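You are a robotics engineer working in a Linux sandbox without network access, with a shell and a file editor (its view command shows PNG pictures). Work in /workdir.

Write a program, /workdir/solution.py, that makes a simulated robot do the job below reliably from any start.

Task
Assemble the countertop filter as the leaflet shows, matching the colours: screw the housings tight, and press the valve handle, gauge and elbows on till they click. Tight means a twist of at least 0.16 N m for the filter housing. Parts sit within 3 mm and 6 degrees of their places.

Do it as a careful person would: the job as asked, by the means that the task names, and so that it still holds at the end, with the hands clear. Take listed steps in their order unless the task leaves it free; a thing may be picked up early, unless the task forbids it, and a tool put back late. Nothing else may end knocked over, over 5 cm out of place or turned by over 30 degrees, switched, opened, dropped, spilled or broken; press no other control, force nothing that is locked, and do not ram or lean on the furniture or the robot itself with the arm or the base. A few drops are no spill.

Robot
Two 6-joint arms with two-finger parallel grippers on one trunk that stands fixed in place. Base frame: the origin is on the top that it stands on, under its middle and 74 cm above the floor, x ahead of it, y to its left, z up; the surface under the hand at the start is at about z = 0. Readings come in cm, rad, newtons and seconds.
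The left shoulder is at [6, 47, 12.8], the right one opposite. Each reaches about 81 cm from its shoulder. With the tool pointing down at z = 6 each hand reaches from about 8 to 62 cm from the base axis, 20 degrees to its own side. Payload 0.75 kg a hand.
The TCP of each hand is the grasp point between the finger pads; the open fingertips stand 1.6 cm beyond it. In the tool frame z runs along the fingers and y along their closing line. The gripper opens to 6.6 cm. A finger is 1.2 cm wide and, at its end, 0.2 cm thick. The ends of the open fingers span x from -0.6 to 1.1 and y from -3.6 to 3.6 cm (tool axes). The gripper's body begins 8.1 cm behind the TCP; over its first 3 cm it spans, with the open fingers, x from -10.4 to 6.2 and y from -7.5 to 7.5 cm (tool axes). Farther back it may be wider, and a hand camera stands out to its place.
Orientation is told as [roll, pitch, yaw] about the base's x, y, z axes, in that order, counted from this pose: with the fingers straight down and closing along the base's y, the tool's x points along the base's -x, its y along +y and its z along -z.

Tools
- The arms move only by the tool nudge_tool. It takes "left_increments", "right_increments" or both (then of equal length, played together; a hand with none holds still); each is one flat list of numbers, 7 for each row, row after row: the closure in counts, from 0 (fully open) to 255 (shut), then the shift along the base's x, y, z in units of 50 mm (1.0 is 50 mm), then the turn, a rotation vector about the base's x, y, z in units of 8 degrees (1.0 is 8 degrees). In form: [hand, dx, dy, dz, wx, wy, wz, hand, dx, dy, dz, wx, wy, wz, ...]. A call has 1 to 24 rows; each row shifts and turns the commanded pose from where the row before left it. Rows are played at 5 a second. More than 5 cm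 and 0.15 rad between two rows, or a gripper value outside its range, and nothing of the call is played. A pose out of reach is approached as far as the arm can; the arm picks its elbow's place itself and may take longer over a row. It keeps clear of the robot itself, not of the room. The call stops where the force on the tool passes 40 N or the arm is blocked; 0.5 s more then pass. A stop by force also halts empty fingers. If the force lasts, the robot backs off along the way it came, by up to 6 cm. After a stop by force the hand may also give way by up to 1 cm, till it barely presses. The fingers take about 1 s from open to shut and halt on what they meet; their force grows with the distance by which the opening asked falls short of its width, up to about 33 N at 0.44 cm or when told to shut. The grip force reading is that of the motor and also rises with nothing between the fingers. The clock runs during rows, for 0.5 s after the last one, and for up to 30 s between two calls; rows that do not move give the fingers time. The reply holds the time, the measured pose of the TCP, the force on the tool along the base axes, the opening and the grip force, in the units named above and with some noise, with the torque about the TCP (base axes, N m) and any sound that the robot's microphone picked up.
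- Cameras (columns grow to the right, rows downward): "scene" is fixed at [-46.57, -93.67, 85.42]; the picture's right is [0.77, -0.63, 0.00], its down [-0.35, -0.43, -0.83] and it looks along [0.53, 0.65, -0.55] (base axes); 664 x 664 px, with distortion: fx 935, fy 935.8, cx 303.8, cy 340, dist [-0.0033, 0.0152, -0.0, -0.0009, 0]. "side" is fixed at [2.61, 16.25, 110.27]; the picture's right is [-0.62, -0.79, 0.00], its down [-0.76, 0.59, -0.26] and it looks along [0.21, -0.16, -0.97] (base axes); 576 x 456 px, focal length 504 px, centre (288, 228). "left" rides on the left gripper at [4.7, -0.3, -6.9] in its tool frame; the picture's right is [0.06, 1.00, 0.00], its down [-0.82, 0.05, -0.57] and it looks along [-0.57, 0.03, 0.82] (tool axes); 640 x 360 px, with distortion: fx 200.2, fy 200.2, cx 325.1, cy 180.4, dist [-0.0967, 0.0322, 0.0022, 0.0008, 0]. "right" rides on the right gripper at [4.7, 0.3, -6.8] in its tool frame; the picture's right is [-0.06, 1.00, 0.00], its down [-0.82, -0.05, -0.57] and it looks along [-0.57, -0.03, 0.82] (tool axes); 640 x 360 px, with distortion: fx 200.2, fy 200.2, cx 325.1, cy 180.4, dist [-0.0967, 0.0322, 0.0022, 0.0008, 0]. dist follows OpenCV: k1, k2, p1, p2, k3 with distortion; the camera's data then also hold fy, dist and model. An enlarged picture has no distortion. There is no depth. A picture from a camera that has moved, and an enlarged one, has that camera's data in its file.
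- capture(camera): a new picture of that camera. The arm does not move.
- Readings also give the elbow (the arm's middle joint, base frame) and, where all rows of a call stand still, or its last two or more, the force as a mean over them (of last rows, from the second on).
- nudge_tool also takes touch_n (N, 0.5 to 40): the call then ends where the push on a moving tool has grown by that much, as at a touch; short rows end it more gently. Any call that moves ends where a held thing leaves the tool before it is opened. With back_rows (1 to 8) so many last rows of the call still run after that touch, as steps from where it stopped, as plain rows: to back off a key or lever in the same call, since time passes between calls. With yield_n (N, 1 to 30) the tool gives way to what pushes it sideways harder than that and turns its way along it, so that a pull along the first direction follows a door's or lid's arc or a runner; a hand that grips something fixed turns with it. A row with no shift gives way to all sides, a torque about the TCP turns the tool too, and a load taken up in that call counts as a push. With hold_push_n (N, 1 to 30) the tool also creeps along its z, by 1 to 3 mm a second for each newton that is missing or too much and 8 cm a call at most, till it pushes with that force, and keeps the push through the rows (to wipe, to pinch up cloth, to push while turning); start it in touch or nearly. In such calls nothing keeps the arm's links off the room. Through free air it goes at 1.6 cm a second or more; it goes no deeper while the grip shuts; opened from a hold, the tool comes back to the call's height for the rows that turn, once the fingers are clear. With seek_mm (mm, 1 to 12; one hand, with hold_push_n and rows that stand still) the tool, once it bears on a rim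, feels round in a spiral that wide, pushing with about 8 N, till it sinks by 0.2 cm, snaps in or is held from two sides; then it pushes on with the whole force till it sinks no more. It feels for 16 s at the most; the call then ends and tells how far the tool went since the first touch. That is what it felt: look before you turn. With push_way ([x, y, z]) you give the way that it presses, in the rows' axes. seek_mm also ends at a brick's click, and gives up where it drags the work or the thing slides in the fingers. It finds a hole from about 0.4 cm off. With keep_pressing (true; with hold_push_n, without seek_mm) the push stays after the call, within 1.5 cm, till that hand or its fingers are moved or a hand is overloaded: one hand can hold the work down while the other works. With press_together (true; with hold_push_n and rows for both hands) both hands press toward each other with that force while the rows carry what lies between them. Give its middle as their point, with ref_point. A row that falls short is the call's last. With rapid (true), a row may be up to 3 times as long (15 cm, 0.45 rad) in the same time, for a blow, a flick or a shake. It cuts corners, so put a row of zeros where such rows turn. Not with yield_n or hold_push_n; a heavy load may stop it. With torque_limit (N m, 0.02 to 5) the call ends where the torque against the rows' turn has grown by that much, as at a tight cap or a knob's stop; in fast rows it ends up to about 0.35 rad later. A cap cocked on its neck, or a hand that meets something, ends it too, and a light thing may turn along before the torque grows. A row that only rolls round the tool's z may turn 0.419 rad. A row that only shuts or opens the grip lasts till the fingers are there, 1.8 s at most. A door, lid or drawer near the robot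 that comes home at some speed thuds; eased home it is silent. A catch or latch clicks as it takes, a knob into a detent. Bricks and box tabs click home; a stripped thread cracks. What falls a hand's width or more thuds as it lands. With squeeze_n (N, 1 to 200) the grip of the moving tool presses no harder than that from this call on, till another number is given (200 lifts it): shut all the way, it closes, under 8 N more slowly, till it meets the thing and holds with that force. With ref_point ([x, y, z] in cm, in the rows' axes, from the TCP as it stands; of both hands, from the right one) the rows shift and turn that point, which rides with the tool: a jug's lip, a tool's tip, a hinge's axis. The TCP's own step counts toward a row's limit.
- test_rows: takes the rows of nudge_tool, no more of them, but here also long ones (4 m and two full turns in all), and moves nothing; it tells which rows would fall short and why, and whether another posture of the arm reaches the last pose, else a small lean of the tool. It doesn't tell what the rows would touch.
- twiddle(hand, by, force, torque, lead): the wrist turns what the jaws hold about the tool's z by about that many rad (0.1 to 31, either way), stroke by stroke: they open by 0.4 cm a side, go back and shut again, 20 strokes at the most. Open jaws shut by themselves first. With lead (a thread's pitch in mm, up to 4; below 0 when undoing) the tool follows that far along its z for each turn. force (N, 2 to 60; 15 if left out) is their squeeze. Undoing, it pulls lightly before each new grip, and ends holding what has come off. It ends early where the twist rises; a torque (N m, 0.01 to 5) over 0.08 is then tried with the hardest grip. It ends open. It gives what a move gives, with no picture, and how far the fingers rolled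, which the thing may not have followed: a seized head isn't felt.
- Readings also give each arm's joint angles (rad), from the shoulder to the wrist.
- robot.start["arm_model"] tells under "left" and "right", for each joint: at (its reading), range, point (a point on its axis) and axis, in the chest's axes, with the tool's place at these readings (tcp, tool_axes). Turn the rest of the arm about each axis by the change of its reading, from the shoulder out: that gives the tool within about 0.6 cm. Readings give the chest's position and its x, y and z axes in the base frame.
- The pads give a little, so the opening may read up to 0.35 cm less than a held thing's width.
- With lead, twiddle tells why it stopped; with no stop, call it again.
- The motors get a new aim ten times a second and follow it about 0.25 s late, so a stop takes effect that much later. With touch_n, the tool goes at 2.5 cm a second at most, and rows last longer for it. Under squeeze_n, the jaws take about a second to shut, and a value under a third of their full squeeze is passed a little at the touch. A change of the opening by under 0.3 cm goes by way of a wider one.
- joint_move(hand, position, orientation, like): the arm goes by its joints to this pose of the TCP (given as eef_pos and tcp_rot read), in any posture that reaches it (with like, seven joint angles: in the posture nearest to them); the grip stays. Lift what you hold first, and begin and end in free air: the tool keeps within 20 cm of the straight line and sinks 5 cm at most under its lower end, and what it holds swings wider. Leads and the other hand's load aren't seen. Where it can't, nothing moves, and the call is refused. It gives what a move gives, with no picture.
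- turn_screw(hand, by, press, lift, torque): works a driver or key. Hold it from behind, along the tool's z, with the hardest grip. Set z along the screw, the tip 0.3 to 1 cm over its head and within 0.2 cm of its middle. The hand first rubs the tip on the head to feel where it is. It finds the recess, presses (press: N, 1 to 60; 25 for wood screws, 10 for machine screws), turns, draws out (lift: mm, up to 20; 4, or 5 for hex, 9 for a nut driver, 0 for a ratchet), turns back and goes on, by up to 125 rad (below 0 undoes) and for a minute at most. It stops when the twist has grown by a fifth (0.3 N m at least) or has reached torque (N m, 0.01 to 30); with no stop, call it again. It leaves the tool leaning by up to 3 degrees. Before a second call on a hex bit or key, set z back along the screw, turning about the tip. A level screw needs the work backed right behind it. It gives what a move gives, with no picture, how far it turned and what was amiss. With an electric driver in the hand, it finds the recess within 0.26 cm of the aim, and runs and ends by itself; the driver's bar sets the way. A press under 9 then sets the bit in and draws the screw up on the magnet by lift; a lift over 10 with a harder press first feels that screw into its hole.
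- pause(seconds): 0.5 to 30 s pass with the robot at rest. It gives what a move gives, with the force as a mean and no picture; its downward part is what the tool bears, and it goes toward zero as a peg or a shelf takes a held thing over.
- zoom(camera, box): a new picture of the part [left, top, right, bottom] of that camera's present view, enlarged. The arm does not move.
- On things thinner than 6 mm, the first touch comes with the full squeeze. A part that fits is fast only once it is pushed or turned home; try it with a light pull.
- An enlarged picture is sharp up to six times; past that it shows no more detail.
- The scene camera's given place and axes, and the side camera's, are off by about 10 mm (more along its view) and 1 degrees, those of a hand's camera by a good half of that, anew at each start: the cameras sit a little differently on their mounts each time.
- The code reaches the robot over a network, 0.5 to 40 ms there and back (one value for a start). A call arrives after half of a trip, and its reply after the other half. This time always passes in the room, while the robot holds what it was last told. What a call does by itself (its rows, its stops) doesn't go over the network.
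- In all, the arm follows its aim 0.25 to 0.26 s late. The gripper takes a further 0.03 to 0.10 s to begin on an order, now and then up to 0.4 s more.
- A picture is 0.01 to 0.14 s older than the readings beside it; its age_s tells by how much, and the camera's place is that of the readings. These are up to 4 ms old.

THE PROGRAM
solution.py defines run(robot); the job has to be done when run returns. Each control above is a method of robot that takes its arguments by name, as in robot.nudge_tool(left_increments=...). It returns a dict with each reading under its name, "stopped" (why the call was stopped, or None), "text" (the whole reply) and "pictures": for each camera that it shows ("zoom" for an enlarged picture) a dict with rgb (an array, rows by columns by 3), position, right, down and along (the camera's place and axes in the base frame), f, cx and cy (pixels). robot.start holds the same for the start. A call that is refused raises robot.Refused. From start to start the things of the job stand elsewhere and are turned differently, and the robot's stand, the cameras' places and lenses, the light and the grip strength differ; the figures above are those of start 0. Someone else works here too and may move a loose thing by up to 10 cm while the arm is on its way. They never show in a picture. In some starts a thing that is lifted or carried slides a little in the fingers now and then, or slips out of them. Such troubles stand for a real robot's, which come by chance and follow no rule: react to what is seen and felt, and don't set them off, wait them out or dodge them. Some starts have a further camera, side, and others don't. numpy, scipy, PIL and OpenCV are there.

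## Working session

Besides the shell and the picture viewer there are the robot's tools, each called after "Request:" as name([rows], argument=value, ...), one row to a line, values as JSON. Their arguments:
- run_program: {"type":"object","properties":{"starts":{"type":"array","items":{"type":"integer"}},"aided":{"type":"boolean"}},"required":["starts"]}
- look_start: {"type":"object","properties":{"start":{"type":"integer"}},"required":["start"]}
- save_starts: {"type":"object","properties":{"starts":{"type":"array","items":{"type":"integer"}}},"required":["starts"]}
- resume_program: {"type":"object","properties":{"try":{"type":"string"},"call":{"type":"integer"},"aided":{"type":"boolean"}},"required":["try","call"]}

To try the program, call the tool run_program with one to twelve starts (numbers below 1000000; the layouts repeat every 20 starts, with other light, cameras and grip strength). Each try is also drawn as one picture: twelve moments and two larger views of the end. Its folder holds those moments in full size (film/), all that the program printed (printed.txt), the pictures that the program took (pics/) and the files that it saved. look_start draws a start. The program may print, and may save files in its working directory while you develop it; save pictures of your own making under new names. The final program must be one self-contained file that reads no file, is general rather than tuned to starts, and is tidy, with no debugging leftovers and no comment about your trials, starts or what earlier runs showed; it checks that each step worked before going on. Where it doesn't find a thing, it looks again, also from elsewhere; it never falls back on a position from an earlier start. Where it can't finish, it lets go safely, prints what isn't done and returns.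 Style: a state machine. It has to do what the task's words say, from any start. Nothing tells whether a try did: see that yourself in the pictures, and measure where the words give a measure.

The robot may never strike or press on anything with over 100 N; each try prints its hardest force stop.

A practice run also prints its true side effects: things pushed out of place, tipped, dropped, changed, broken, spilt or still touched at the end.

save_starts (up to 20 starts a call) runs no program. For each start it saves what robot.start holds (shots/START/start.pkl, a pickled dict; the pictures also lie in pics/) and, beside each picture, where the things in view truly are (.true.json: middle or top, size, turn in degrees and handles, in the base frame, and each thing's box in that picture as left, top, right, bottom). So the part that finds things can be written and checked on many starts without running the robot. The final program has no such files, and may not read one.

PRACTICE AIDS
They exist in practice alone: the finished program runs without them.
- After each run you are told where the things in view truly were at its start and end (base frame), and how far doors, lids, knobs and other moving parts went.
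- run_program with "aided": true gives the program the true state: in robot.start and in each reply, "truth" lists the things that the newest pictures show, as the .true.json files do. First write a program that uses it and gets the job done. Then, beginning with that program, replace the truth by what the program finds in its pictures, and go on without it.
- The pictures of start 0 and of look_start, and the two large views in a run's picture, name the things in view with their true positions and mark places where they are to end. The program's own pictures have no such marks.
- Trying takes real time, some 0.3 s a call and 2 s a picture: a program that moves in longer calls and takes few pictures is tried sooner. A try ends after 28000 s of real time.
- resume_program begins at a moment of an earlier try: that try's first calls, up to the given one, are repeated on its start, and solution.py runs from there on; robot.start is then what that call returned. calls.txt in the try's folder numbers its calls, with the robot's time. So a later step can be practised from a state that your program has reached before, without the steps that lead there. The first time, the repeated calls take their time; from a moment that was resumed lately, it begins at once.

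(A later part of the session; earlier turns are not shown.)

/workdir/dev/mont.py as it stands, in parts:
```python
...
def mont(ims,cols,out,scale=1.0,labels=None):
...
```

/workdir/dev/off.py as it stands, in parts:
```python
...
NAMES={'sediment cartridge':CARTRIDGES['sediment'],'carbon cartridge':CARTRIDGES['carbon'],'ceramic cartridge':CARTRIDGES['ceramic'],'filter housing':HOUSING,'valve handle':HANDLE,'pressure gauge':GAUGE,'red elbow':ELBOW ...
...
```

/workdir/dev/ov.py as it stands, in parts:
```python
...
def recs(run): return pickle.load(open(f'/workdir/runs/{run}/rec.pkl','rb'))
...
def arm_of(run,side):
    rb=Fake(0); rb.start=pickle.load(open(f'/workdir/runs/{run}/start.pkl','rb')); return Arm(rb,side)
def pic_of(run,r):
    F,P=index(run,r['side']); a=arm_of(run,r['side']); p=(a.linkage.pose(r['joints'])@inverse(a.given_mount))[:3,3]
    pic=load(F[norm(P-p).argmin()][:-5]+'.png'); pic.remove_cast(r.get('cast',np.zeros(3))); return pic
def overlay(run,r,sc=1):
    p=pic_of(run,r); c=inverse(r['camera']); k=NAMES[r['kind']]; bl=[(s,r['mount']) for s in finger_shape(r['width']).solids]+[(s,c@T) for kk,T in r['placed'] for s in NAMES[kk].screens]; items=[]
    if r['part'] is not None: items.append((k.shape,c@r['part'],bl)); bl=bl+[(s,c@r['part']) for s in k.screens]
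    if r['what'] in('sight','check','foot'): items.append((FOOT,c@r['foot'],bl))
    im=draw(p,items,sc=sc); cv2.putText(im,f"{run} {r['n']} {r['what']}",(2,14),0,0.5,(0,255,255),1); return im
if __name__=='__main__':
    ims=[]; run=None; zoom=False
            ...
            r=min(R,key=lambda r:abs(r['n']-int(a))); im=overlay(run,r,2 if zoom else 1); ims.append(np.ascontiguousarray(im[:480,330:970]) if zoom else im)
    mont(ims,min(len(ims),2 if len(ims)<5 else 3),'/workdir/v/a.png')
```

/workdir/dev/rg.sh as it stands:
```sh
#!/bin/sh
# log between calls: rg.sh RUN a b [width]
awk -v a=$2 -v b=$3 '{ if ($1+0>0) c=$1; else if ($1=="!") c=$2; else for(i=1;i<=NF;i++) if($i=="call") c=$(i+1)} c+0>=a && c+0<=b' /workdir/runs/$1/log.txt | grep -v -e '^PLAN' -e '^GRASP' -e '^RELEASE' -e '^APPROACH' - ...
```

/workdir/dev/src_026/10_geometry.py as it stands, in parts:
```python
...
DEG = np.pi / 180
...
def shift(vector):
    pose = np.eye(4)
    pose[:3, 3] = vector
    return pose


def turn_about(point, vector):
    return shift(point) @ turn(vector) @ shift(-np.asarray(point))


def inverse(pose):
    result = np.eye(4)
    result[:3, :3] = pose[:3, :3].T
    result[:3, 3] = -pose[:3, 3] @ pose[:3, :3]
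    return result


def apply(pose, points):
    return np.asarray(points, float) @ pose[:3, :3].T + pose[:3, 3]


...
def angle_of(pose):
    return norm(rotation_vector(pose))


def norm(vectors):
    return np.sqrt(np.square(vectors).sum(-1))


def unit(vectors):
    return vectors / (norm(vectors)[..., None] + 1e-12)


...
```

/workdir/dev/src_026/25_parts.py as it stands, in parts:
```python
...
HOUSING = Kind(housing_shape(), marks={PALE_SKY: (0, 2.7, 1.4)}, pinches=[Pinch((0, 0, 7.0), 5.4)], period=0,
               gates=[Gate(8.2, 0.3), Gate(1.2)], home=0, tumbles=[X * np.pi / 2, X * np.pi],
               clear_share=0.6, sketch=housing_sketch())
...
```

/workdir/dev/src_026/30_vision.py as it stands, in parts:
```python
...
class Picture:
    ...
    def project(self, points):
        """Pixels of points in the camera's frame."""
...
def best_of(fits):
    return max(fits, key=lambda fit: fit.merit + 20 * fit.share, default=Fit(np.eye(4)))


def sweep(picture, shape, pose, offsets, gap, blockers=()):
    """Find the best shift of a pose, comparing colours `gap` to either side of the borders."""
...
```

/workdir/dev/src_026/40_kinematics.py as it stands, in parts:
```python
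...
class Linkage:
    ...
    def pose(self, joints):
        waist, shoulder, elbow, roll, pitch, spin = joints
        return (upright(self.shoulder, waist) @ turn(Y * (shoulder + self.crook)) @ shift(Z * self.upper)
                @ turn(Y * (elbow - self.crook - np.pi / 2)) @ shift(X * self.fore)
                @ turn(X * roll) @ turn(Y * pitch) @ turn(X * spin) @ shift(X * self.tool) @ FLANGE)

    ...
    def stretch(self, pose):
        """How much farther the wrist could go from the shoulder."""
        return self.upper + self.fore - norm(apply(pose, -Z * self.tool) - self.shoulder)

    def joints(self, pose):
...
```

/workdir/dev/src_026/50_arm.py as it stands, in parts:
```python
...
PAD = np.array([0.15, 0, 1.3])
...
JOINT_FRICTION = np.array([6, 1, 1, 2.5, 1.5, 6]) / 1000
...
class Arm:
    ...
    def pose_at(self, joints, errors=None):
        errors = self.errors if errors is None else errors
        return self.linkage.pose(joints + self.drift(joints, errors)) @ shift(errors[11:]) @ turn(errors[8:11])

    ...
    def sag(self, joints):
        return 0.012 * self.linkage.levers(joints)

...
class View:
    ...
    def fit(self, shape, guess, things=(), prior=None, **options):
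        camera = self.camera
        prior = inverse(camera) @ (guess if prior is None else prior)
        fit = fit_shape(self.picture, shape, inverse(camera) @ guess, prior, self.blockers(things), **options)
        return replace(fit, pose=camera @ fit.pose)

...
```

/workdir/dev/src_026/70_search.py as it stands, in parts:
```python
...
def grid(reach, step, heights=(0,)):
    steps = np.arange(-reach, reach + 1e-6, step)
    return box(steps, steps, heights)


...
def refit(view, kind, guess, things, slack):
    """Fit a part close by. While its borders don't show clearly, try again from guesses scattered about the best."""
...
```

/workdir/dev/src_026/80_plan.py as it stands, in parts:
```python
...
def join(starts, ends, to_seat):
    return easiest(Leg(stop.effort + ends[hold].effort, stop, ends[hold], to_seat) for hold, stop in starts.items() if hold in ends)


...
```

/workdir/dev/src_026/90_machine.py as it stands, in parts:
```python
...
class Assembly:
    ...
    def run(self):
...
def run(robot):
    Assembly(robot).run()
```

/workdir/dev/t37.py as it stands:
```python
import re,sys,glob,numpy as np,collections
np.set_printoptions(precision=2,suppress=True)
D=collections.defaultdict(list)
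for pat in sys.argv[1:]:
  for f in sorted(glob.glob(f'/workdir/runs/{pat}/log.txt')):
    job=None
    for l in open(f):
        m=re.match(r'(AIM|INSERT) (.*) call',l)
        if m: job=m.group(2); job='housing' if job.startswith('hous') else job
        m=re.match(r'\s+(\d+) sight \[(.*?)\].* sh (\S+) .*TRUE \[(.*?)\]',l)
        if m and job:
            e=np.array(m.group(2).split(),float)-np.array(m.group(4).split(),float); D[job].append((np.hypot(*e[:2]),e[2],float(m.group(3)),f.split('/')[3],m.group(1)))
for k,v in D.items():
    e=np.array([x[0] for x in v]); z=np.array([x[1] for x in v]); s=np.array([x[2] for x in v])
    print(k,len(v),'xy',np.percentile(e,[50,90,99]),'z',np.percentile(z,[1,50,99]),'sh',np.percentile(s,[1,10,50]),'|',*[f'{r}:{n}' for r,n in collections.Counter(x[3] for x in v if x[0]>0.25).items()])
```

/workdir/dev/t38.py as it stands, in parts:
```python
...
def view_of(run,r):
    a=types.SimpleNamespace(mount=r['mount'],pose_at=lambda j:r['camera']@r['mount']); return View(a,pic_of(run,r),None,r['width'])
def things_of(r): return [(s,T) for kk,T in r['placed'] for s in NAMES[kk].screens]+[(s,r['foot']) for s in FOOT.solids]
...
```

```bash
cd /workdir; dev/rg.sh 026_start38 484 530 120 | sed 's/ sh .*Fz/ Fz/'; grep -h "^274 \|^273 " runs/026_start24/calls.txt; dev/rg.sh 026_start24 268 286 130; dev/rg.sh 026_start39 324 328; dev/rg.sh 026_start31 278 292 130; dev/rg.sh 026_start36 428 442 130
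```

```text
 485 part [13.72 1.2 -0.4] tilt[-0.8 -0.7] yaw 28.9 sh 0.84 miss [-0.67 0.33 5.88]
 487 part [13.76 0.99 -0.64] tilt[0.3 0.7] yaw 30.3 sh 0.86 miss [-0.72 -0.11 2.75]
 489 part [13.66 1.09 -0.31] tilt[1.3 1.2] yaw 31.1 sh 0.82 miss [0.12 0.03 -0.37]
 491 part [13.66 1.08 -0.37] tilt[1.5 0.6] yaw 31.2 sh 0.85 miss [-0.14 -0.02 0.09]
 494 held w 1.6 dev [-0.02 -0. -0.05][-1. 1.5 1.1] sh 0.81
 497 sight [0.47 0.18 4.86] tilt[0.4 -0.2] yaw -0.5 Fz 1 TRUE [0.5 0.23 5.] yaw 0.0
 499 sight [-0.12 0.15 3.21] tilt[0.4 -0.6] yaw -0.5 Fz 2 TRUE [-0.09 0.23 3.4] yaw -1.0
 501 sight [-0.17 0.15 2.36] tilt[-0.1 -0.3] yaw -0.1 Fz 2 TRUE [-0.2 0.23 2.5] yaw 0.0
 503 sight [-0. -0.03 2.25] tilt[-0.5 0.] yaw 0.2 Fz 2 TRUE [0. 0.13 2.4] yaw 0.0
INSERT blue elbow call 503
 505 sight [-0. 0.54 0.96] tilt[-0.6 1.3] yaw 0.2 Fz 11 TRUE [-0.03 0.43 0.9] yaw 3.0
 507 sight [0. 0.58 1.05] tilt[0.3 1.3] yaw 0.8 Fz 6 TRUE [-0.03 0.43 0.8] yaw 3.0
 509 sight [0.01 0.58 0.98] tilt[0.4 -0.6] yaw -0.1 Fz 11 TRUE [-0.02 0.33 0.7] yaw 2.0
blue elbow, insert: the part doesn't go down
REROUTE blue elbow call 509
 plan right w 1.7 lean -12 eff 1.7=0.0+1.7 from [31.5 -18.3 7.7] to SEAT[30.9 -18.4 3.5]
 513 sight [-0.07 0.08 4.7] tilt[0.2 -0.2] yaw -0.1 Fz -1 TRUE [-0.11 -0.17 4.5] yaw 1.0
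 515 sight [-0.17 0.09 3.11] tilt[0.4 -0.3] yaw -0.0 Fz 2 TRUE [-0.22 -0.17 2.9] yaw 2.0
 517 sight [-0.06 0.15 2.42] tilt[0. -0.3] yaw -0.4 Fz 1 TRUE [-0.11 -0.07 2.2] yaw 1.0
 519 sight [-0.08 -0.02 2.13] tilt[-0.3 0.3] yaw -0.0 Fz 1 TRUE [-0.12 -0.27 1.9] yaw 2.0
 521 sight [0.03 0.02 2.14] tilt[-0.7 0.2] yaw 0.0 Fz -1 TRUE [-0.02 -0.17 2.] yaw 2.0
INSERT blue elbow call 521
 523 sight [-0.3 -0.03 1.79] tilt[-0.3 0.4] yaw -3.1 Fz 22 TRUE [-0.36 -0.07 1.7] yaw -4.0
 525 sight [-0.46 0.02 1.67] tilt[0.4 -1.4] yaw -5.3 Fz 24 TRUE [-0.44 0.03 1.7] yaw -7.0
 527 sight [-0.54 0.09 1.63] tilt[0.6 -0.9] yaw 0.5 Fz 29 TRUE [-0.48 0.03 1.7] yaw -2.0
blue elbow, insert: the part doesn't go down
REROUTE blue elbow call 527
 plan right w 1.7 lean -12 eff 5.9=0.0+0.6 from [31. -17.7 7.7] to [31.4 -32.3 0.]
SET_DOWN blue elbow call 529
273 523.7 s nudge_tool
274 525.0 s nudge_tool
 ! 274 None None []
H-carbon, release: a pose was out of reach
REVISIT H-carbon call 277
 279 seated [-0.01 0. -0.03] tilt[-0. 0.] yaw 0.1 sh 0.69 foot 0.76/296 pad [0.02 -0.14 15.14] TRUE [-0. 0.01 0.] yaw -48.0
 plan right w 5.4 lean 0 eff 0.7=0.0+0.6 from [36.5 -47.6 0.1] to SEAT[37.8 -20.4 3.]
 282 part [36.49 -47.57 0.14] tilt[0.5 -0.4] yaw -36.3 sh 0.19 miss [-0.02 0.02 6.42]
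H-ceramic, approach: the part isn't where it was
SEARCH H-ceramic call 284
 identify [28.89 -48.06 4.84] -> [28.94 -48.04 4.87] tilt 1 sh 0.58 4s
 identify [29.94 -28.33 4.88] -> [29.41 -28.83 4.9] tilt 180 sh 0.06 3s
 326 part [21.74 -49.8 -0.01] tilt[-1.2 -1.2] yaw 128.2 sh 0.96 miss [0.59 -0.14 4.85]
 ! 327 None None []
valve handle, grasp: a pose was out of reach
 278 part [9.52 -31.25 -0.1] tilt[-0.2 0.1] yaw 65.5 sh 0.76 miss [-0.1 0.04 0.06]
 281 held w 5.24 dev [-0.11 0.02 -0.][-0.2 -0.1 2.] sh 0.85
 283 sight [0.19 0.18 10.92] tilt[-0.5 -0.3] yaw -149.6 sh 0.66 foot 0.44/100 Fz -3 TRUE [0.1 0.2 10.9] yaw -1.0
H-ceramic, aim: the foot isn't where it was
REROUTE H-ceramic call 283
 plan right w 5.4 lean -4 eff 0.6=0.0+0.6 from [37.1 -15.4 14.2] to SEAT[37. -15.2 3.]
 287 sight [-0.03 0.23 11.06] tilt[-0.1 0.] yaw -165.3 sh 0.69 foot 0.46/112 Fz 0 TRUE [-0.1 0.3 11.2] yaw -17.0
 289 sight [-0.14 -0.09 9.47] tilt[0.1 0.9] yaw -164.6 sh 0.65 foot 0.56/143 Fz 0 TRUE [-0.1 0. 9.5] yaw -16.0
 291 sight [0.12 0.03 2.59] tilt[-0.5 0.6] yaw -164.8 sh 0.63 foot 0.64/190 Fz 1 TRUE [0.1 0.1 2.6] yaw -17.0
 431 part [11.25 4.2 -0.26] tilt[0.9 -0.8] yaw 90.0 sh 0.93 miss [-1.31 -0.03 5.48]
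 433 part [11.24 4.23 -0.09] tilt[0.8 -0.4] yaw 91.5 sh 0.84 miss [-0.18 -0. 2.44]
 435 part [11.36 4.11 -0.21] tilt[0.6 1.2] yaw 92.0 sh 0.81 miss [-0.14 -0.25 -0.02]
 437 part [11.33 4.12 -0.14] tilt[0.2 1.1] yaw 91.9 sh 0.85 miss [0.13 0.07 0.06]
 439 part [11.2 4.21 0.05] tilt[0.2 -0.3] yaw 91.4 sh 0.77 miss [0.14 0.11 -0.08]
 441 part [11.4 4.09 -0.25] tilt[0.5 0.7] yaw 92.7 sh 0.83 miss [-0.32 -0.27 0.17]
blue elbow, grasp: the fingers don't get round the part
```

```bash
cd /workdir/dev; cat > oz.py <<'E'
from ov import *
def cut(run,r,size=300):
    p=pic_of(run,r); k=NAMES[r['kind']]; uv=p.project(apply(inverse(r['camera'])@r['part'],k.shape.points)); mm=(uv.min(0)+uv.max(0))/2; h=np.ptp(uv,axis=0).max()+16; sc=min(size/h,5)
    im=cv2.getRectSubPix(overlay(run,r,sc),(size,size),tuple(map(float,sc*mm))); cv2.putText(im,f"{run[-2:]} {r['n']}",(2,14),0,0.5,(0,255,255),1); return im
if __name__=='__main__':
    ims=[]
    for a in sys.argv[1:]:
        if 'start' in a: run=a; R=recs(run)
        else: ims.append(cut(run,min(R,key=lambda r:abs(r['n']-int(a)))))
    mont(ims,4,'/workdir/v/a.png')
E
python3 oz.py 026_start38 494 503 513 521 026_start36 435 437 439 441; python3 t37.py '026*'
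```

```text
ceramic cartridge 53 xy [0.08 0.14 0.21] z [0.05 0.12 0.24] sh [0.75 0.78 0.85] |
carbon cartridge 69 xy [0.05 0.13 0.17] z [0.01 0.1  0.17] sh [0.64 0.66 0.89] |
sediment cartridge 57 xy [0.08 0.15 0.18] z [-0.01  0.11  0.18] sh [0.75 0.83 0.88] |
housing 283 xy [0.07 0.15 0.23] z [-0.16 -0.03  0.42] sh [0.39 0.52 0.65] | 026_start35:1
valve handle 72 xy [0.05 0.11 0.21] z [-0.06  0.03  0.17] sh [0.44 0.59 0.94] |
gauge 70 xy [0.06 0.1  0.15] z [-0.15  0.    0.1 ] sh [0.78 0.88 0.9 ] |
blue elbow 89 xy [0.09 0.18 0.25] z [-0.2  -0.08  0.29] sh [0.69 0.75 0.85] | 026_start38:4
red elbow 66 xy [0.07 0.13 0.15] z [-0.21 -0.06  0.04] sh [0.81 0.86 0.89] |
```

View /workdir/v/a.png

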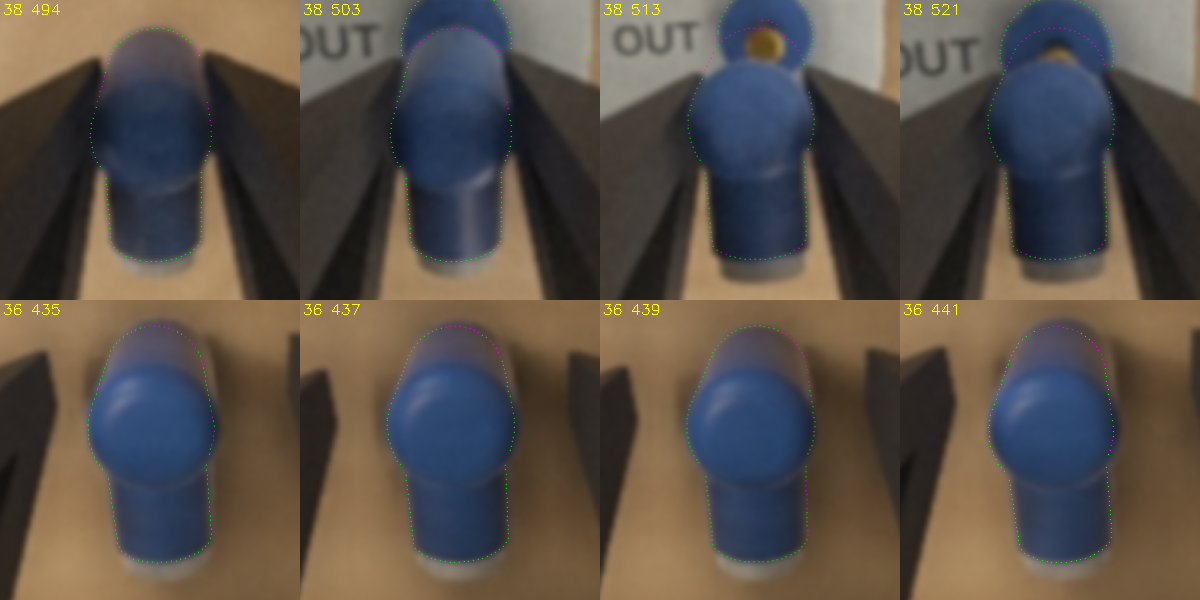

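```bash
cd /workdir/dev; cat > t39.py <<'E'
import re,sys,glob,numpy as np,collections
np.set_printoptions(precision=2,suppress=True,linewidth=200)
D=collections.defaultdict(list)
for pat in sys.argv[1:]:
  for f in sorted(glob.glob(f'/workdir/runs/{pat}/log.txt')):
    job=None; S=collections.defaultdict(list); fin={}; st=None
    for l in open(f):
        m=re.match(r'([A-Z_]+) (.*) call',l)
        if m:
            st,job=m.groups()
            if st=='AIM': S[job].append([])
        m=re.match(r'\s+(\d+) (sight|seated) \[(.*?)\].* sh (\S+) .*TRUE \[(.*?)\]',l)
        if m:
            e,t=np.array(m.group(3).split(),float),np.array(m.group(5).split(),float)
            if m.group(2)=='seated': fin[job]=t
            elif st=='AIM': S[job][-1].append(e-t)
    for job in S:
        if 'cartridge' not in job and job in fin and S[job][0]: D[job].append((*(np.mean(S[job][0][-3:],0)+fin[job]-[0,0,.5]),len(S[job][0]),len(S[job])))
for k,v in D.items():
    v=np.array(v); print(k,len(v),'mean',v.mean(0),'sd',v.std(0)[:3],'max',abs(v).max(0)); 
    if 'elbow' in k: print('  y',v[:,1],'\n  z',v[:,2])
E
python3 t39.py '026*' '025_start[972]'
```

```text
valve handle 15 mean [-1.71  0.07  0.27  3.93  1.2 ] sd [6.39 0.22 0.87] max [25.62  0.87  3.53  8.    3.  ]
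gauge 15 mean [-0.   -0.02  0.01  4.47  1.  ] sd [0.03 0.05 0.05] max [0.08 0.11 0.11 8.   1.  ]
blue elbow 15 mean [-0.02 -0.   -0.07  5.07  1.13] sd [0.04 0.07 0.07] max [0.11 0.2  0.16 8.   3.  ]
  y [ 0.04 -0.05  0.02 -0.03 -0.03  0.    0.01 -0.04 -0.07  0.01 -0.08 -0.08  0.2  -0.04  0.07] 
  z [ 0.01 -0.1  -0.09 -0.07 -0.12 -0.06 -0.05 -0.06 -0.15 -0.15 -0.16 -0.1   0.14 -0.08 -0.02]
red elbow 15 mean [ 0.01 -0.01 -0.05  5.    1.  ] sd [0.03 0.06 0.07] max [0.07 0.12 0.2  8.   1.  ]
  y [ 0.   -0.06 -0.05 -0.11  0.02  0.    0.01  0.03  0.12  0.01 -0.06 -0.06  0.09 -0.04 -0.05] 
  z [-0.2  -0.02 -0.04 -0.12 -0.06  0.02 -0.11 -0.01 -0.05 -0.1  -0.08  0.01  0.1  -0.11  0.04]
```

```bash
cd /workdir/dev; cat > t40.py <<'E'
from ov import *
run=sys.argv[1]; R=[r for r in recs(run) if int(sys.argv[2])<=r['n']<=int(sys.argv[3])]
f=lambda v:' '.join(f'{x*1000:5.1f}' for x in v)
for p,r in zip(R,R[1:]):
    a=arm_of(run,r['side']); sag=a.sag(r['joints'])
    if p is R[0]: print('model fr',f(JOINT_FRICTION+0.55*abs(sag)))
    print(r['n'],'moved',f(np.clip(r['joints']-p['joints'],-.099,.099)),'| lead',f(r['aim']+sag-r['joints']))
E
python3 t40.py 026_start38 494 523; python3 t40.py 026_start30 406 435
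```

```text
model fr   6.0   8.6   7.0   2.5   1.5   6.0
497 moved -99.0 -99.0  99.0 -99.0 -21.8 -99.0 | lead  -1.2   7.8  12.8  -0.2  -1.8  -3.2
499 moved  13.2  35.3  16.3  -9.5 -53.5  24.6 | lead   5.5   9.7   7.7   1.0   6.4  -6.1
501 moved   0.2  19.5   4.2  -0.6 -13.2  -4.2 | lead  -3.4   5.3  15.6   6.2  -4.1 -16.2
503 moved   0.6   3.1  -0.8   3.1   9.1  -8.0 | lead  -2.0   9.0  10.8   2.6   0.2  -9.3
505 moved  -1.7  25.7  21.6 -14.4 -52.2  16.4 | lead   1.5  16.9  15.9   7.9  -5.8  -3.3
507 moved   9.3 -19.4  35.2 -25.9 -48.8  36.3 | lead  15.2   5.0  19.1   3.9   2.0   4.2
509 moved  18.0  -8.3  20.2 -44.1 -25.0  63.7 | lead  14.8  15.7  24.5   7.9  -1.3   3.6
513 moved  11.5 -63.6 -60.6  21.7  99.0 -22.7 | lead   4.4 -10.8   8.4   5.8   4.4   0.7
515 moved   0.0  24.7  27.0  -4.7 -53.8  11.1 | lead  -0.6   7.3   8.5  -2.1   5.6   3.2
517 moved  -0.1  15.2   6.4  -8.2 -12.7  13.1 | lead  -0.2   7.4  11.9   2.1  -1.9  -5.2
519 moved   0.0   6.6   1.5   8.8   0.5 -11.5 | lead  -2.7   6.2   8.5   2.2  -1.9 -12.9
521 moved  -0.4   0.7  -3.2  -3.6   8.5  -1.1 | lead   0.2  -0.2   0.3  -0.8  -1.7  -4.4
523 moved   1.6   6.0  13.7 -11.0 -44.2  15.6 | lead  -1.6  36.6  18.8   4.5  -9.8  -4.4
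model fr   6.0  12.0   7.5   2.5   1.5   6.0
409 moved  99.0  99.0 -99.0 -99.0  99.0 -99.0 | lead   2.7   5.9  17.3   1.6  -2.9   1.3
411 moved  29.3   0.1  71.2 -88.7 -66.2  80.2 | lead   3.5 -17.2  21.9  -0.9 -10.2   3.9
413 moved   0.1  18.9   2.9 -12.5  -4.8  10.3 | lead  -1.1   4.0  22.3   0.9 -11.5   1.6
415 moved  -0.2   1.8  -2.2   4.1   8.8  -5.8 | lead  -1.2  -9.4  14.5   4.1  -7.4 -10.5
417 moved   1.0  10.2   2.7 -11.3 -18.3   6.0 | lead  -2.2  20.3  32.5   6.3 -24.8   8.4
419 moved   0.9   1.5  -1.8  -2.6  -2.6   6.5 | lead  -1.5  29.4  29.3  14.1 -12.4   0.1
421 moved  -3.9 -18.0  31.1   2.7 -41.4  11.7 | lead  -7.8   8.3  36.9  19.0 -12.2  -1.5
425 moved   7.4 -19.8 -68.7  13.2  99.0 -42.7 | lead   1.4 -21.7  16.5   6.3  -6.8  -8.9
427 moved  -0.3  22.0  14.0  -8.8 -29.6  18.3 | lead   0.2   4.2  21.8  -3.2  -6.3   2.3
429 moved   0.6  17.2   4.7 -10.0  -2.8   3.0 | lead  -1.3   1.7  20.7   3.5 -10.4  -6.6
431 moved  -7.6 -19.8  33.2  15.9 -46.6   3.7 | lead  -7.1 -24.6  23.2   7.6 -10.4  -0.2
433 moved  -0.3  -2.0   1.2   4.8   6.1  -7.4 | lead  -0.3 -11.7  -0.2   4.0   0.9  -7.5
435 moved   3.8  10.5   2.7 -18.7 -13.6  21.8 | lead  -3.9  17.3  29.8  13.3 -20.8  -2.2
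```

```bash
cd /workdir/dev; cat > t41.py <<'E'
from ov import *
S=[]
for d in sorted(glob.glob('/workdir/runs/026*')):
    run=os.path.basename(d); R=recs(run); seq=[]
    for p,r in zip(R,R[1:]):
        a=arm_of(run,r['side']); k=NAMES[r['kind']]; z=(inverse(r['foot'])@r['part'])[2,3]
        if r['what']=='sight' and z>k.gates[-1].height+0.12:
            sag=a.sag(r['joints']); mv=r['joints']-p['joints']
            if not seq: mv=r['joints']-a.linkage.joints(shift(Z*1.5)@a.linkage.pose(r['joints']))
            P=[apply(a.linkage.pose(r['joints']+c),PAD+Z) for c in 1e-4*np.eye(7,6)]; J=(np.array(P[:6])-P[6])/1e-4
            seq.append((mv,r['aim']+sag-r['joints'],sag,J,r['n']))
        elif seq: S.append((run,r['side'],seq)); seq=[]
pickle.dump(S,open('/tmp/S.pkl','wb'))
def ev(gain,clip,first,fr=JOINT_FRICTION,k=0.55,thr=0.003):
    E=[];L=[]
    for _,_,seq in S:
        t=np.zeros(6)
        for i,(mv,lead,sag,J,n) in enumerate(seq):
            m=abs(mv)>thr; e=(lead-np.sign(mv)*(fr+k*abs(sag))-t)*m
            if i>=2: E.append(np.where(m,e,np.nan)); L.append(norm((e@J)[:2]))
            t=np.clip(t+(gain if i else first)*e,-clip,clip)
    return (np.sqrt(np.nanmean(np.square(E),0))*1000).round(1),np.percentile(L,[50,90,98]).round(2)
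for p in[(0,0,0),(.5,.008,0),(.5,.02,0),(.5,.02,.7),(.7,.02,.7),(.3,.02,.7),(1,.02,1)]: print(p,*ev(*p))
for k in(.3,.45,.7,.85): print('k',k,*ev(.5,.02,.7,k=k))
for f in(0,.5,1.5): print('f',f,*ev(.5,.02,.7,fr=JOINT_FRICTION*f))
for run,side,seq in S:
    if run.endswith(('30','38')) and side=='right':
        mv,lead,sag,J,n=seq[0]; print(run[-2:],n,((lead-np.sign(mv)*(JOINT_FRICTION+.55*abs(sag)))*1000).round(),end='; ')
E
python3 t41.py
```

```text
(0, 0, 0) [2.4 8.2 8.1 3.6 6.  4.6] [0.07 0.18 0.3 ]
(0.5, 0.008, 0) [2.5 8.4 7.1 3.6 5.3 4.6] [0.06 0.16 0.25]
(0.5, 0.02, 0) [2.5 8.7 7.  3.6 5.4 4.7] [0.06 0.16 0.25]
(0.5, 0.02, 0.7) [2.5 8.8 7.4 3.5 5.3 4.9] [0.08 0.18 0.27]
(0.7, 0.02, 0.7) [2.6 9.2 7.3 3.8 5.6 5.1] [0.07 0.18 0.29]
(0.3, 0.02, 0.7) [2.5 9.2 8.2 3.4 5.2 4.9] [0.09 0.2  0.31]
(1, 0.02, 1) [ 2.7 10.9  8.2  4.5  6.4  5.9] [0.07 0.2  0.33]
k 0.3 [2.5 7.8 7.3 3.5 5.3 4.9] [0.08 0.19 0.28]
k 0.45 [2.5 8.2 7.3 3.5 5.3 4.9] [0.08 0.18 0.27]
k 0.7 [ 2.5 10.   7.7  3.5  5.3  4.9] [0.08 0.19 0.29]
k 0.85 [ 2.5 11.5  8.1  3.5  5.3  4.9] [0.08 0.2  0.32]
f 0 [6.  8.4 7.3 3.  5.  5.4] [0.07 0.19 0.29]
f 0.5 [3.2 8.6 7.3 2.9 5.1 3.8] [0.07 0.17 0.27]
f 1.5 [4.8 9.  7.4 4.6 5.5 7.5] [0.09 0.2  0.3 ]
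30 112 [ -5. -21.  -7.   0.   8.  11.]; 30 135 [-13. -10.   9.   5.  -7.  -4.]; 30 224 [ -0.  24. -19.  -0.   5.  12.]; 30 293 [  5.  17. -10.   4.  -0.  -2.]; 30 409 [ 3. -6. 10.  4. -1. -5.]; 30 425 [  1. -34.   9.   9.  -5. -15.]; 30 461 [ -1.   4. -11.  -5.  11.   3.]; 30 609 [ -0.  -6.   9.   3.  -2. -11.]; 38 103 [-4. -2. -1. -1.  1. 14.]; 38 204 [  5.  20. -10.   0.  -2.  10.]; 38 280 [  7.  21. -14.   5.   3.   6.]; 38 350 [ 4.  3. -3.  0.  3. -1.]; 38 416 [ 3. -4.  7.  7. -3. -7.]; 38 497 [-7. -1.  6.  2. -0. -9.]; 38 513 [ -2. -19.   1.   8.   6.  -5.]; 38 551 [-1. -1.  3.  8. -1. -9.]; 
```

```bash
cd /workdir/dev; cat > t42.py <<'E'
from t38 import *
def pivot(view,kind,guess,things):
    tool=view.arm.pose_at(None); slides = grid(0.6, 0.15) @ tool[:3, [0, 2, 1]].T
    rough = best_of(view.sweep(kind.shape, turn_about(apply(tool, PAD), tool[:3, 1] * angle * DEG) @ guess, slides, 0.12, things) for angle in range(-48, 49, 6))
    return refit(view, kind, rough.pose, things, [0.05] * 3 + [0.3] * 3)
for run in [os.path.basename(d) for p in sys.argv[1:] for d in sorted(glob.glob('/workdir/runs/'+p))]:
    out=[]
    for r in recs(run):
        k=NAMES[r['kind']]
        if r['what'] not in('sight','held') or not k.snaps or r['width']<.5: continue
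        v=view_of(run,r); t=things_of(r); s=v.fit(k.shape,r['part'],t,reach=0,slack=[1e-4]*6)
        if s.share<0.82:
            m=pivot(v,k,r['part'],t); a=angle_of(inverse(m.pose)@r['part'])/DEG
            if a>7 and m.share>s.share or s.share<0.6: out.append(f"{r['kind'][:3]}{r['n']}:{s.share:.2f}>{m.share:.2f}@{a:.0f}")
    if out: print(run,*out)
E
python3 t42.py '026_start[12]*' '025_start[27]' '023*' & python3 t42.py '026_start3*'; wait
```

```text
026_start24 blu477:0.61>0.78@12 blu479:0.80>0.87@12 blu481:0.76>0.80@12 blu483:0.81>0.82@12 blu485:0.77>0.78@12
026_start28 blu493:0.73>0.73@12
025_start2 val341:0.75>0.85@23 val343:0.78>0.86@30 val345:0.76>0.91@23 val347:0.79>0.90@30 val349:0.79>0.92@30 val351:0.77>0.91@23 val353:0.77>0.87@30 val355:0.79>0.88@23 val357:0.81>0.89@23 blu455:0.74>0.83@14
025_start7 red405:0.63>0.75@12 red407:0.71>0.87@12
023_start1 pre380:0.81>0.84@15 pre399:0.80>0.91@10 pre401:0.79>0.89@10 pre403:0.78>0.88@10 pre405:0.77>0.88@10 pre407:0.78>0.88@10 pre409:0.79>0.88@10 pre411:0.81>0.91@10 blu468:0.43>0.61@18 blu498:0.69>0.72@23 blu514:0.00>0.48@30
023_start2 pre528:0.77>0.84@14 pre550:0.80>0.91@10 pre552:0.79>0.79@9 pre554:0.79>0.85@13 pre556:0.80>0.88@13 pre558:0.79>0.88@13 pre562:0.80>0.92@10 red610:0.61>0.81@29 red612:0.65>0.90@22 red614:0.78>0.92@16 blu649:0.69>0.87@13 blu652:0.80>0.84@10
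023_start7 pre382:0.01>0.00@45
023_start8 val379:0.79>0.97@18 val381:0.74>0.95@20 val383:0.68>0.91@12 val385:0.70>0.91@12 pre424:0.77>0.90@10 pre426:0.78>0.90@10 pre428:0.78>0.86@10 pre430:0.78>0.89@10 pre432:0.78>0.89@10 pre434:0.78>0.90@10 pre436:0.78>0.90@10 pre438:0.78>0.90@10
026_start30 blu617:0.74>0.76@12 blu619:0.77>0.93@12 blu621:0.81>0.93@11
026_start31 blu476:0.75>0.76@11
026_start35 val324:0.57>0.56@42 val326:0.49>0.51@36 val328:0.49>0.46@11 val330:0.48>0.49@10 val332:0.47>0.48@10 val334:0.45>0.45@11 val336:0.43>0.49@5 val338:0.53>0.55@1
026_start38 blu507:0.73>0.95@17 blu509:0.74>0.95@17 blu513:0.82>0.93@11 blu527:0.75>0.78@12
026_start39 blu400:0.75>0.76@17 blu410:0.76>0.83@12 blu412:0.73>0.73@18
```

```bash
cd /workdir/dev; python3 oz.py 025_start2 338 345 026_start35 321 328 026_start24 474 477 025_start7 402 407 026_start30 615 619 026_start38 505 507; ./rg.sh 025_start2 336 360 140 | grep -v "^[A-Z]" | sed 's/foot.*Fz/Fz/' | awk 'NR%2==0'; ./rg.sh 026_start24 473 488 140| sed 's/foot.*Fz/Fz/'
```

```text
 339 sight [-0.19 -0.36 4.4] tilt[0.3 0.5] yaw -0.2 sh 0.88 Fz 0 TRUE [-0.2 -0.4 4.4] yaw 180.0
 343 sight [0. 0.08 2.16] tilt[0.2 -0.] yaw -0.1 sh 0.78 Fz -0 TRUE [0. 0.1 2.2] yaw 180.0
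 347 sight [0.03 0.14 1.95] tilt[0.4 -0.] yaw -0.1 sh 0.77 Fz -0 TRUE [0. 0.1 2.] yaw 180.0
 351 sight [0.02 0.13 1.95] tilt[0.3 0.4] yaw -0.1 sh 0.77 Fz -1 TRUE [0. 0.1 2.] yaw 180.0
 355 sight [-0.08 -0.05 1.37] tilt[0.3 0.5] yaw -0.1 sh 0.79 Fz 1 TRUE [-0.1 -0.1 1.4] yaw 180.0
 ! 358 None snap ['heard: snap']
 474 held w 1.6 dev [-0.11 0.01 -0.07][0.7 -0.6 1.] sh 0.84
 477 sight [0.29 0.32 4.8] tilt[1.8 -1.] yaw -4.8 sh 0.58 Fz 2 TRUE [0.41 0.34 5.] yaw -9.0
 479 sight [-0.02 0. 3.14] tilt[0.8 -1.1] yaw -3.0 sh 0.82 Fz 1 TRUE [0.04 -0.03 3.3] yaw -5.0
 481 sight [0.1 -0.09 2.24] tilt[0.9 -0.9] yaw -0.1 sh 0.76 Fz 1 TRUE [0.22 -0.05 2.4] yaw -2.0
 483 sight [-0.1 -0.02 2.23] tilt[1.4 -1.2] yaw 0.1 sh 0.81 Fz 0 TRUE [0.01 -0.03 2.4] yaw -1.0
 485 sight [0.05 -0.07 2.21] tilt[0.2 -0.3] yaw 0.2 sh 0.77 Fz -0 TRUE [0.11 -0.04 2.3] yaw -1.0
 487 sight [-0. 0.03 2.15] tilt[0.4 -0.6] yaw 0.1 sh 0.84 Fz 1 TRUE [0.11 0.06 2.2] yaw -1.0
INSERT blue elbow call 487
```

View /workdir/v/a.png

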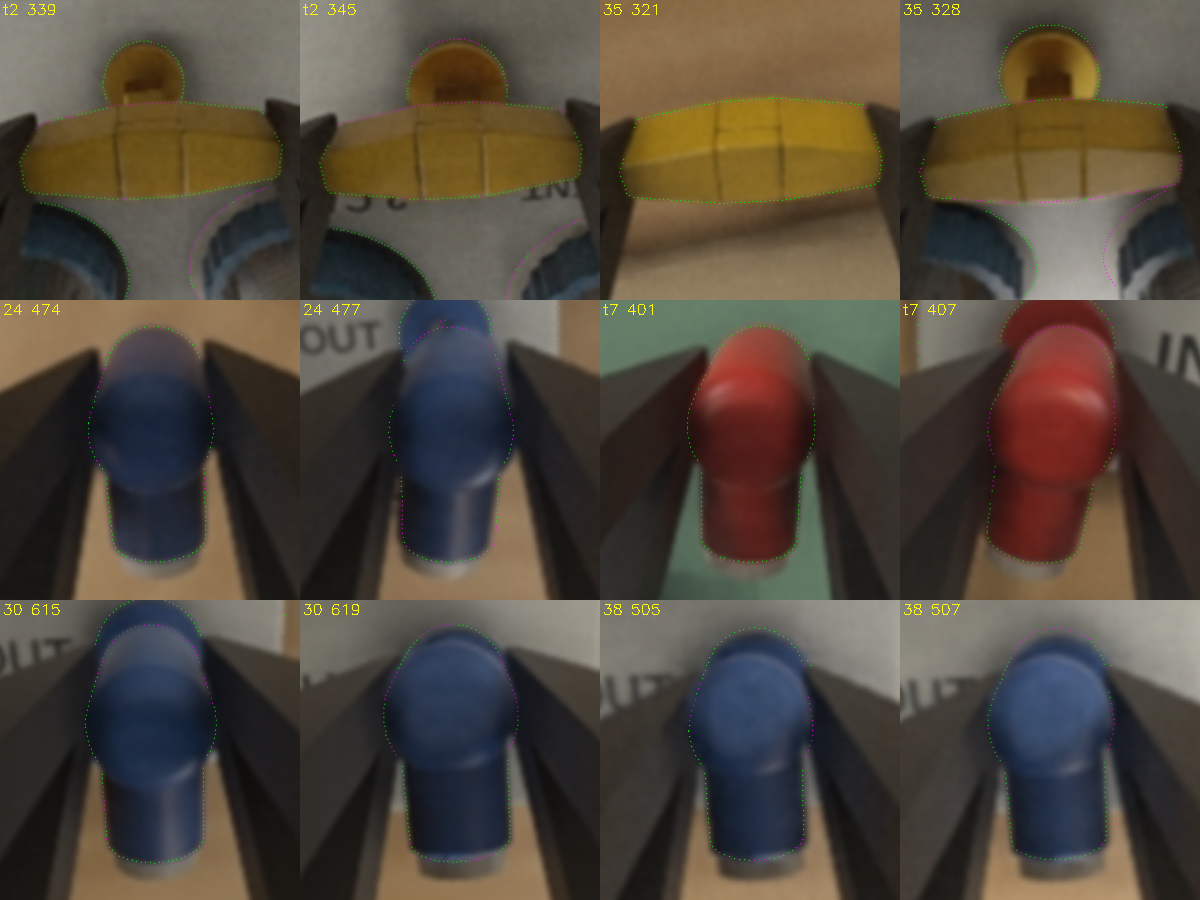

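```bash
cd /workdir/dev; cat > t43.py <<'E'
from t22 import *
np.set_printoptions(precision=2)
for run,a,b in zip(*[iter(sys.argv[1:])]*3):
  F=None
  for r in recs(run):
    if int(a)<=r['n']<=int(b):
        F=r['foot'] if F is None else F; tool=r['camera']@r['mount']; S=shift([*r['place'],0]); T=inverse(r['foot']@S)@tool
        t=[t for t in r['truth'] if t['name']==r['kind']][0]
        print(r['n'],'pad',apply(T,PAD),'enc',apply(inverse(F@S)@tool,PAD),'z',(T[:2,2]/DEG).round(1),'cam',(inverse(r['foot']@S)@r['camera'])[:3,3].round(1),t['centre'],t['foot_top_z'],t.get('size'))
E
python3 t43.py 026_start30 613 628 026_start38 501 509; python3 ov.py 026_start30 615 617; ./rg.sh 026_start30 615 630 100
```

```text
613 pad [-0.19  0.31  3.8 ] enc [-0.19  0.31  3.8 ] z [ 1.2 11. ] cam [-0.2  2.6 12.4] [31.0, -18.0, 7.0] [5.4, 8.6] [1.7, 2.8, 3.1]
615 pad [-0.04  0.18  3.72] enc [-0.05  0.19  3.74] z [ 1.6 10.7] cam [-0.1  2.6 12.3] [30.8, -18.1, 6.9] [5.3, 8.5] [1.7, 2.8, 3.1]
617 pad [-0.02  0.11  3.59] enc [-0.02  0.1   3.61] z [ 1.8 10.3] cam [-0.1  2.5 12.1] [30.7, -18.1, 6.8] [5.2, 8.3] [1.7, 2.8, 3.1]
619 pad [-0.09  0.33  2.33] enc [-0.07  0.36  2.29] z [ 2.1 10.8] cam [-0.2  2.7 10.9] [31.1, -18.1, 5.7] [3.8, 7.6] [1.7, 2.8, 3.1]
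621 pad [-0.03  0.25  2.17] enc [-0.02  0.33  2.14] z [ 0.  13.5] cam [ 0.3  2.2 10.8] [31.0, -18.1, 5.5] [3.7, 7.3] [1.7, 2.8, 3.1]
623 pad [-0.01  0.18  1.96] enc [-0.    0.25  1.93] z [-0.  14.9] cam [ 0.3  1.9 10.7] [30.9, -18.1, 5.3] [3.5, 7.0] [1.7, 2.8, 3.1]
628 pad [0.13 0.12 6.86] enc [0.13 0.12 6.87] z [ 0.6 15.2] cam [ 0.4  1.8 15.6] [30.7, -18.1, 5.1] [3.5, 6.6] [1.7, 2.8, 3.1]
501 pad [-0.17  0.17  3.91] enc [-0.17  0.17  3.91] z [-0.9  8.7] cam [ 0.2  3.9 13.7] [30.0, -18.5, 7.1] [5.5, 8.7] [1.7, 2.8, 3.1]
503 pad [-0.02 -0.    3.8 ] enc [-0.06  0.    3.79] z [-0.5  8.5] cam [ 0.2  3.8 13.6] [29.9, -18.7, 7.0] [5.4, 8.6] [1.7, 2.8, 3.1]
505 pad [-0.04  0.27  2.35] enc [-0.06  0.29  2.33] z [-0.5  9. ] cam [ 0.2  4.  12.2] [30.2, -18.7, 5.8] [3.9, 7.7] [1.7, 2.8, 3.1]
507 pad [-0.02  0.22  2.3 ] enc [-0.02  0.25  2.24] z [-1.5 10.8] cam [ 0.5  3.6 12.2] [30.2, -18.7, 5.7] [3.8, 7.6] [1.7, 2.8, 3.1]
509 pad [-0.01  0.18  2.22] enc [-0.02  0.21  2.17] z [-1.4 12.6] cam [ 0.6  3.2 12.2] [30.1, -18.7, 5.6] [3.7, 7.5] [1.7, 2.8, 3.1]
 615 sight [-0.01 0.08 2.25] tilt[-1. -0.2] yaw -0.2 sh 0.81 foot 0.95/169 Fz 1 TRUE [-0.06 0.17 2.3
 617 sight [0.02 0.01 2.12] tilt[-1.3 0.1] yaw 0.1 sh 0.74 foot 0.94/169 Fz 1 TRUE [-0.06 0.07 2.2] 
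INSERT blue elbow call 617
 619 sight [-0.06 0.46 1.13] tilt[-2.1 1.8] yaw 1.8 sh 0.80 foot 0.94/131 Fz 11 TRUE [-0.11 0.47 0.8
 621 sight [-0.03 0.44 0.96] tilt[-0.1 1.1] yaw -0.1 sh 0.78 foot 0.95/134 Fz 6 TRUE [-0.08 0.37 0.7
 623 sight [-0.01 0.29 0.73] tilt[0.1 0.2] yaw -0.4 sh 0.89 foot 0.95/138 Fz 7 TRUE [-0.07 0.27 0.5]
PRESS blue elbow call 623
 ! 624 None snap ['heard: snap']
 twist F [0.5 1. -0.6] turned 0.00 fast True
 628 seated [0.01 0.03 0.04] tilt[0.1 0.1] yaw 0.3 sh 0.92 foot 0.89/213 pad [0.13 0.12 6.86] TRUE [
FINISH blue elbow call 628
The filter is assembled.
```

View /workdir/v/a.png

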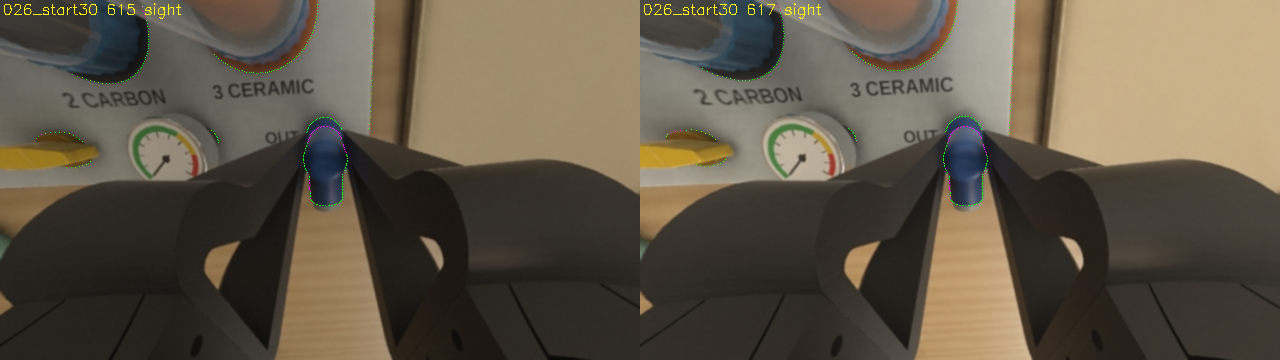

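```bash
cd /workdir/dev; cat > t44.py <<'E'
from ov import *
A=[]
for d in sorted(glob.glob('/workdir/runs/026*')):
    run=os.path.basename(d); R=recs(run)
    for i,r in enumerate(R[:-4]):
        k=NAMES[r['kind']]
        if r['what']=='held' and all(q['what']=='sight' for q in R[i+1:i+4]) and k is not HOUSING:
            a=arm_of(run,r['side']); s=(r and R[i+1]['foot']@shift([*r['place'],0]))[:3,3]; u=unit((s-a.linkage.shoulder)*[1,1,0]); B=np.array([u,np.cross(Z,u),Z])
            E=[B@(q['part']-q['foot']@shift([*r['place'],k.gates[0].height+g]))[:3,3] for q,g in zip(R[i+1:i+4],(3,1.3,.5))]
            A.append((*np.ravel(E),norm((s-a.linkage.shoulder)[:2])))
A=np.array(A); np.set_printoptions(precision=2)
print(len(A),'mean',A.mean(0),'\nsd',A.std(0))
C=np.corrcoef(A.T); print('corr 1-2',[round(C[i,i+3],2) for i in range(3)],'2-3',[round(C[i+3,i+6],2) for i in range(3)],'1-3',[round(C[i,i+6],2) for i in range(3)])
for lo,hi in((0,40),(40,47),(47,52),(52,70)):
    m=(A[:,9]>lo)&(A[:,9]<=hi); print(lo,hi,m.sum(),A[m].mean(0)[:9],A[m].std(0)[[3,6]])
E
python3 t44.py
```

```text
86 mean [-0.05 -0.11 -0.03  0.04 -0.    0.01  0.02 -0.   -0.02 49.42] 
sd [0.17 0.21 0.16 0.1  0.09 0.17 0.09 0.06 0.14 7.64]
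corr 1-2 [np.float64(0.32), np.float64(0.12), np.float64(0.11)] 2-3 [np.float64(0.5), np.float64(0.04), np.float64(-0.04)] 1-3 [np.float64(0.24), np.float64(0.08), np.float64(0.13)]
0 40 11 [-0.06 -0.33  0.04  0.09 -0.01  0.07  0.09 -0.01  0.04] [0.09 0.1 ]
40 47 25 [-0.01 -0.11 -0.04  0.06 -0.01  0.05  0.04 -0.01  0.01] [0.08 0.06]
47 52 18 [-0.02  0.03  0.02  0.07  0.    0.06  0.04  0.   -0.01] [0.06 0.05]
52 70 32 [-0.1  -0.1  -0.07 -0.01  0.   -0.07 -0.03  0.01 -0.07] [0.12 0.1 ]
```

```bash
cd /workdir/dev; python3 - <<'E'
from ov import *
np.set_printoptions(precision=2)
for run,ns in(('026_start39',(326,334,336,338)),('026_start24',(258,279))):
    R=recs(run)
    for n in ns:
        r=min(R,key=lambda r:abs(r['n']-n)); a=arm_of(run,r['side']); print(r['n'],r['side'],r['joints'],round(a.linkage.stretch(a.linkage.pose(r['joints'])),1))
print(a.linkage.limits.T)
E
./rg.sh 026_start24 236 274 150 | grep -v seated; ./rg.sh 026_start39 322 340 120; head -3 ../runs/026_start24/log.txt | cut -c1-200; head -3 ../runs/026_start39/log.txt | cut -c1-200; ls ../runs/026_start39 | grep -v state
```

```text
326 right [-0.06 -0.44  2.57 -0.05  1.12  2.44] 38.0
335 right [ 0.   -0.37  2.55 -0.09  1.15  2.53] 37.3
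335 right [ 0.   -0.37  2.55 -0.09  1.15  2.53] 37.3
337 right [-0.   -0.28  2.59 -0.11  1.03  2.55] 38.6
261 right [ 0.87  0.41  1.38 -0.03  1.32 -2.82] 10.4
279 right [ 0.86  0.39  1.15 -0.03  1.58 -1.31] 6.7
[[-3.05 -1.82  0.03 -3.05 -1.83 -3.05]
 [ 3.05  1.22  3.11  3.05  2.2   3.05]]
 twist .06 F [3.7 4.8 -0.1] turned 5.50 fast False
 twist .09 F [3.6 5.1 0.5] turned 11.00 fast False
 twist .09 F [4.4 4.1 0.3] turned 16.49 fast False
 twist .14 .11 .14 .24 .36 .36 .39 .42 .41 .22 F [9. 7.8 0.4] turned 18.87 fast True
 ! 274 None None []
H-carbon, release: a pose was out of reach
 323 seated [0.04 0.02 -0.08] tilt[-0.3 0.6] yaw -0.5 sh 0.72 foot 0.78/273 pad [-0.21 -0.08 12.53] TRUE [0.05 0.05 0.] 
 plan right w 4.4 lean 10 eff 5.9=3.5+2.4 from [21.5 -49.8 0.2] to SEAT[25.5 -10.2 3.5]
 326 part [21.74 -49.8 -0.01] tilt[-1.2 -1.2] yaw 128.2 sh 0.96 miss [0.59 -0.14 4.85]
 ! 327 None None []
valve handle, grasp: a pose was out of reach
SEARCH valve handle call 330
 identify [21.63 -49.82 0.87] -> [21.71 -49.77 0.62] tilt 2 sh 0.97 3s
 plan right w 4.4 lean 17 eff 5.9=3.0+2.9 from [21.7 -49.7 -0.2] to SEAT[25.5 -10.2 3.5]
 335 part [21.72 -49.85 -0.12] tilt[-1.3 -0.9] yaw 127.8 sh 0.84 miss [0.64 -0.02 4.55]
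 337 part [21.87 -49.89 -0.06] tilt[-1.4 -0.6] yaw 128.0 sh 0.77 miss [0.33 -0.07 1.79]
 339 part [21.89 -49.92 -0.08] tilt[-1.1 -0.1] yaw 128.0 sh 0.69 miss [-0.06 -0.09 0.08]
SURVEY sediment cartridge call 0 t 0 real 1
   foot [ 34.64 -12.13   3.  ] tilt[0. 0.] yaw -86.4 leaflet [ 48.07 -14.59] spots 788 [ 0.9 -0.7 -0.1 -2.9  0.  -1.7] [-0.8  0.4 -0.4  1.6  1.4  0.2]
   sedi[14. 16.] carb[35. 17.] cera[33. 28.] filt[ 29. -34.] filt[ 36. -48.] filt[  9. -29.] valv[ 29. -43.] pres[48. 36.] red [23. 13.] blue[16. 30.]
SURVEY sediment cartridge call 0 t 0 real 0
   foot [21.14 -6.19  3.  ] tilt[0. 0.] yaw 91.0 leaflet [52.25 -7.09] spots 745 [ 0.4  0.2 -0.8 -0.9  1.8  0.7] [ 1.6  1.1 -1.3 -4.2  1.1  3.3]
   sedi[53. 36.] carb[11. 34.] cera[30. 28.] filt[ 45. -30.] filt[ 26. -39.] filt[ 29. -52.] valv[ 22. -50.] presNone red [28. 14.] blue[19. 27.]
calls.txt
film
film.png
log.txt
pics
printed.txt
rec.pkl
solution.py
start.pkl
```

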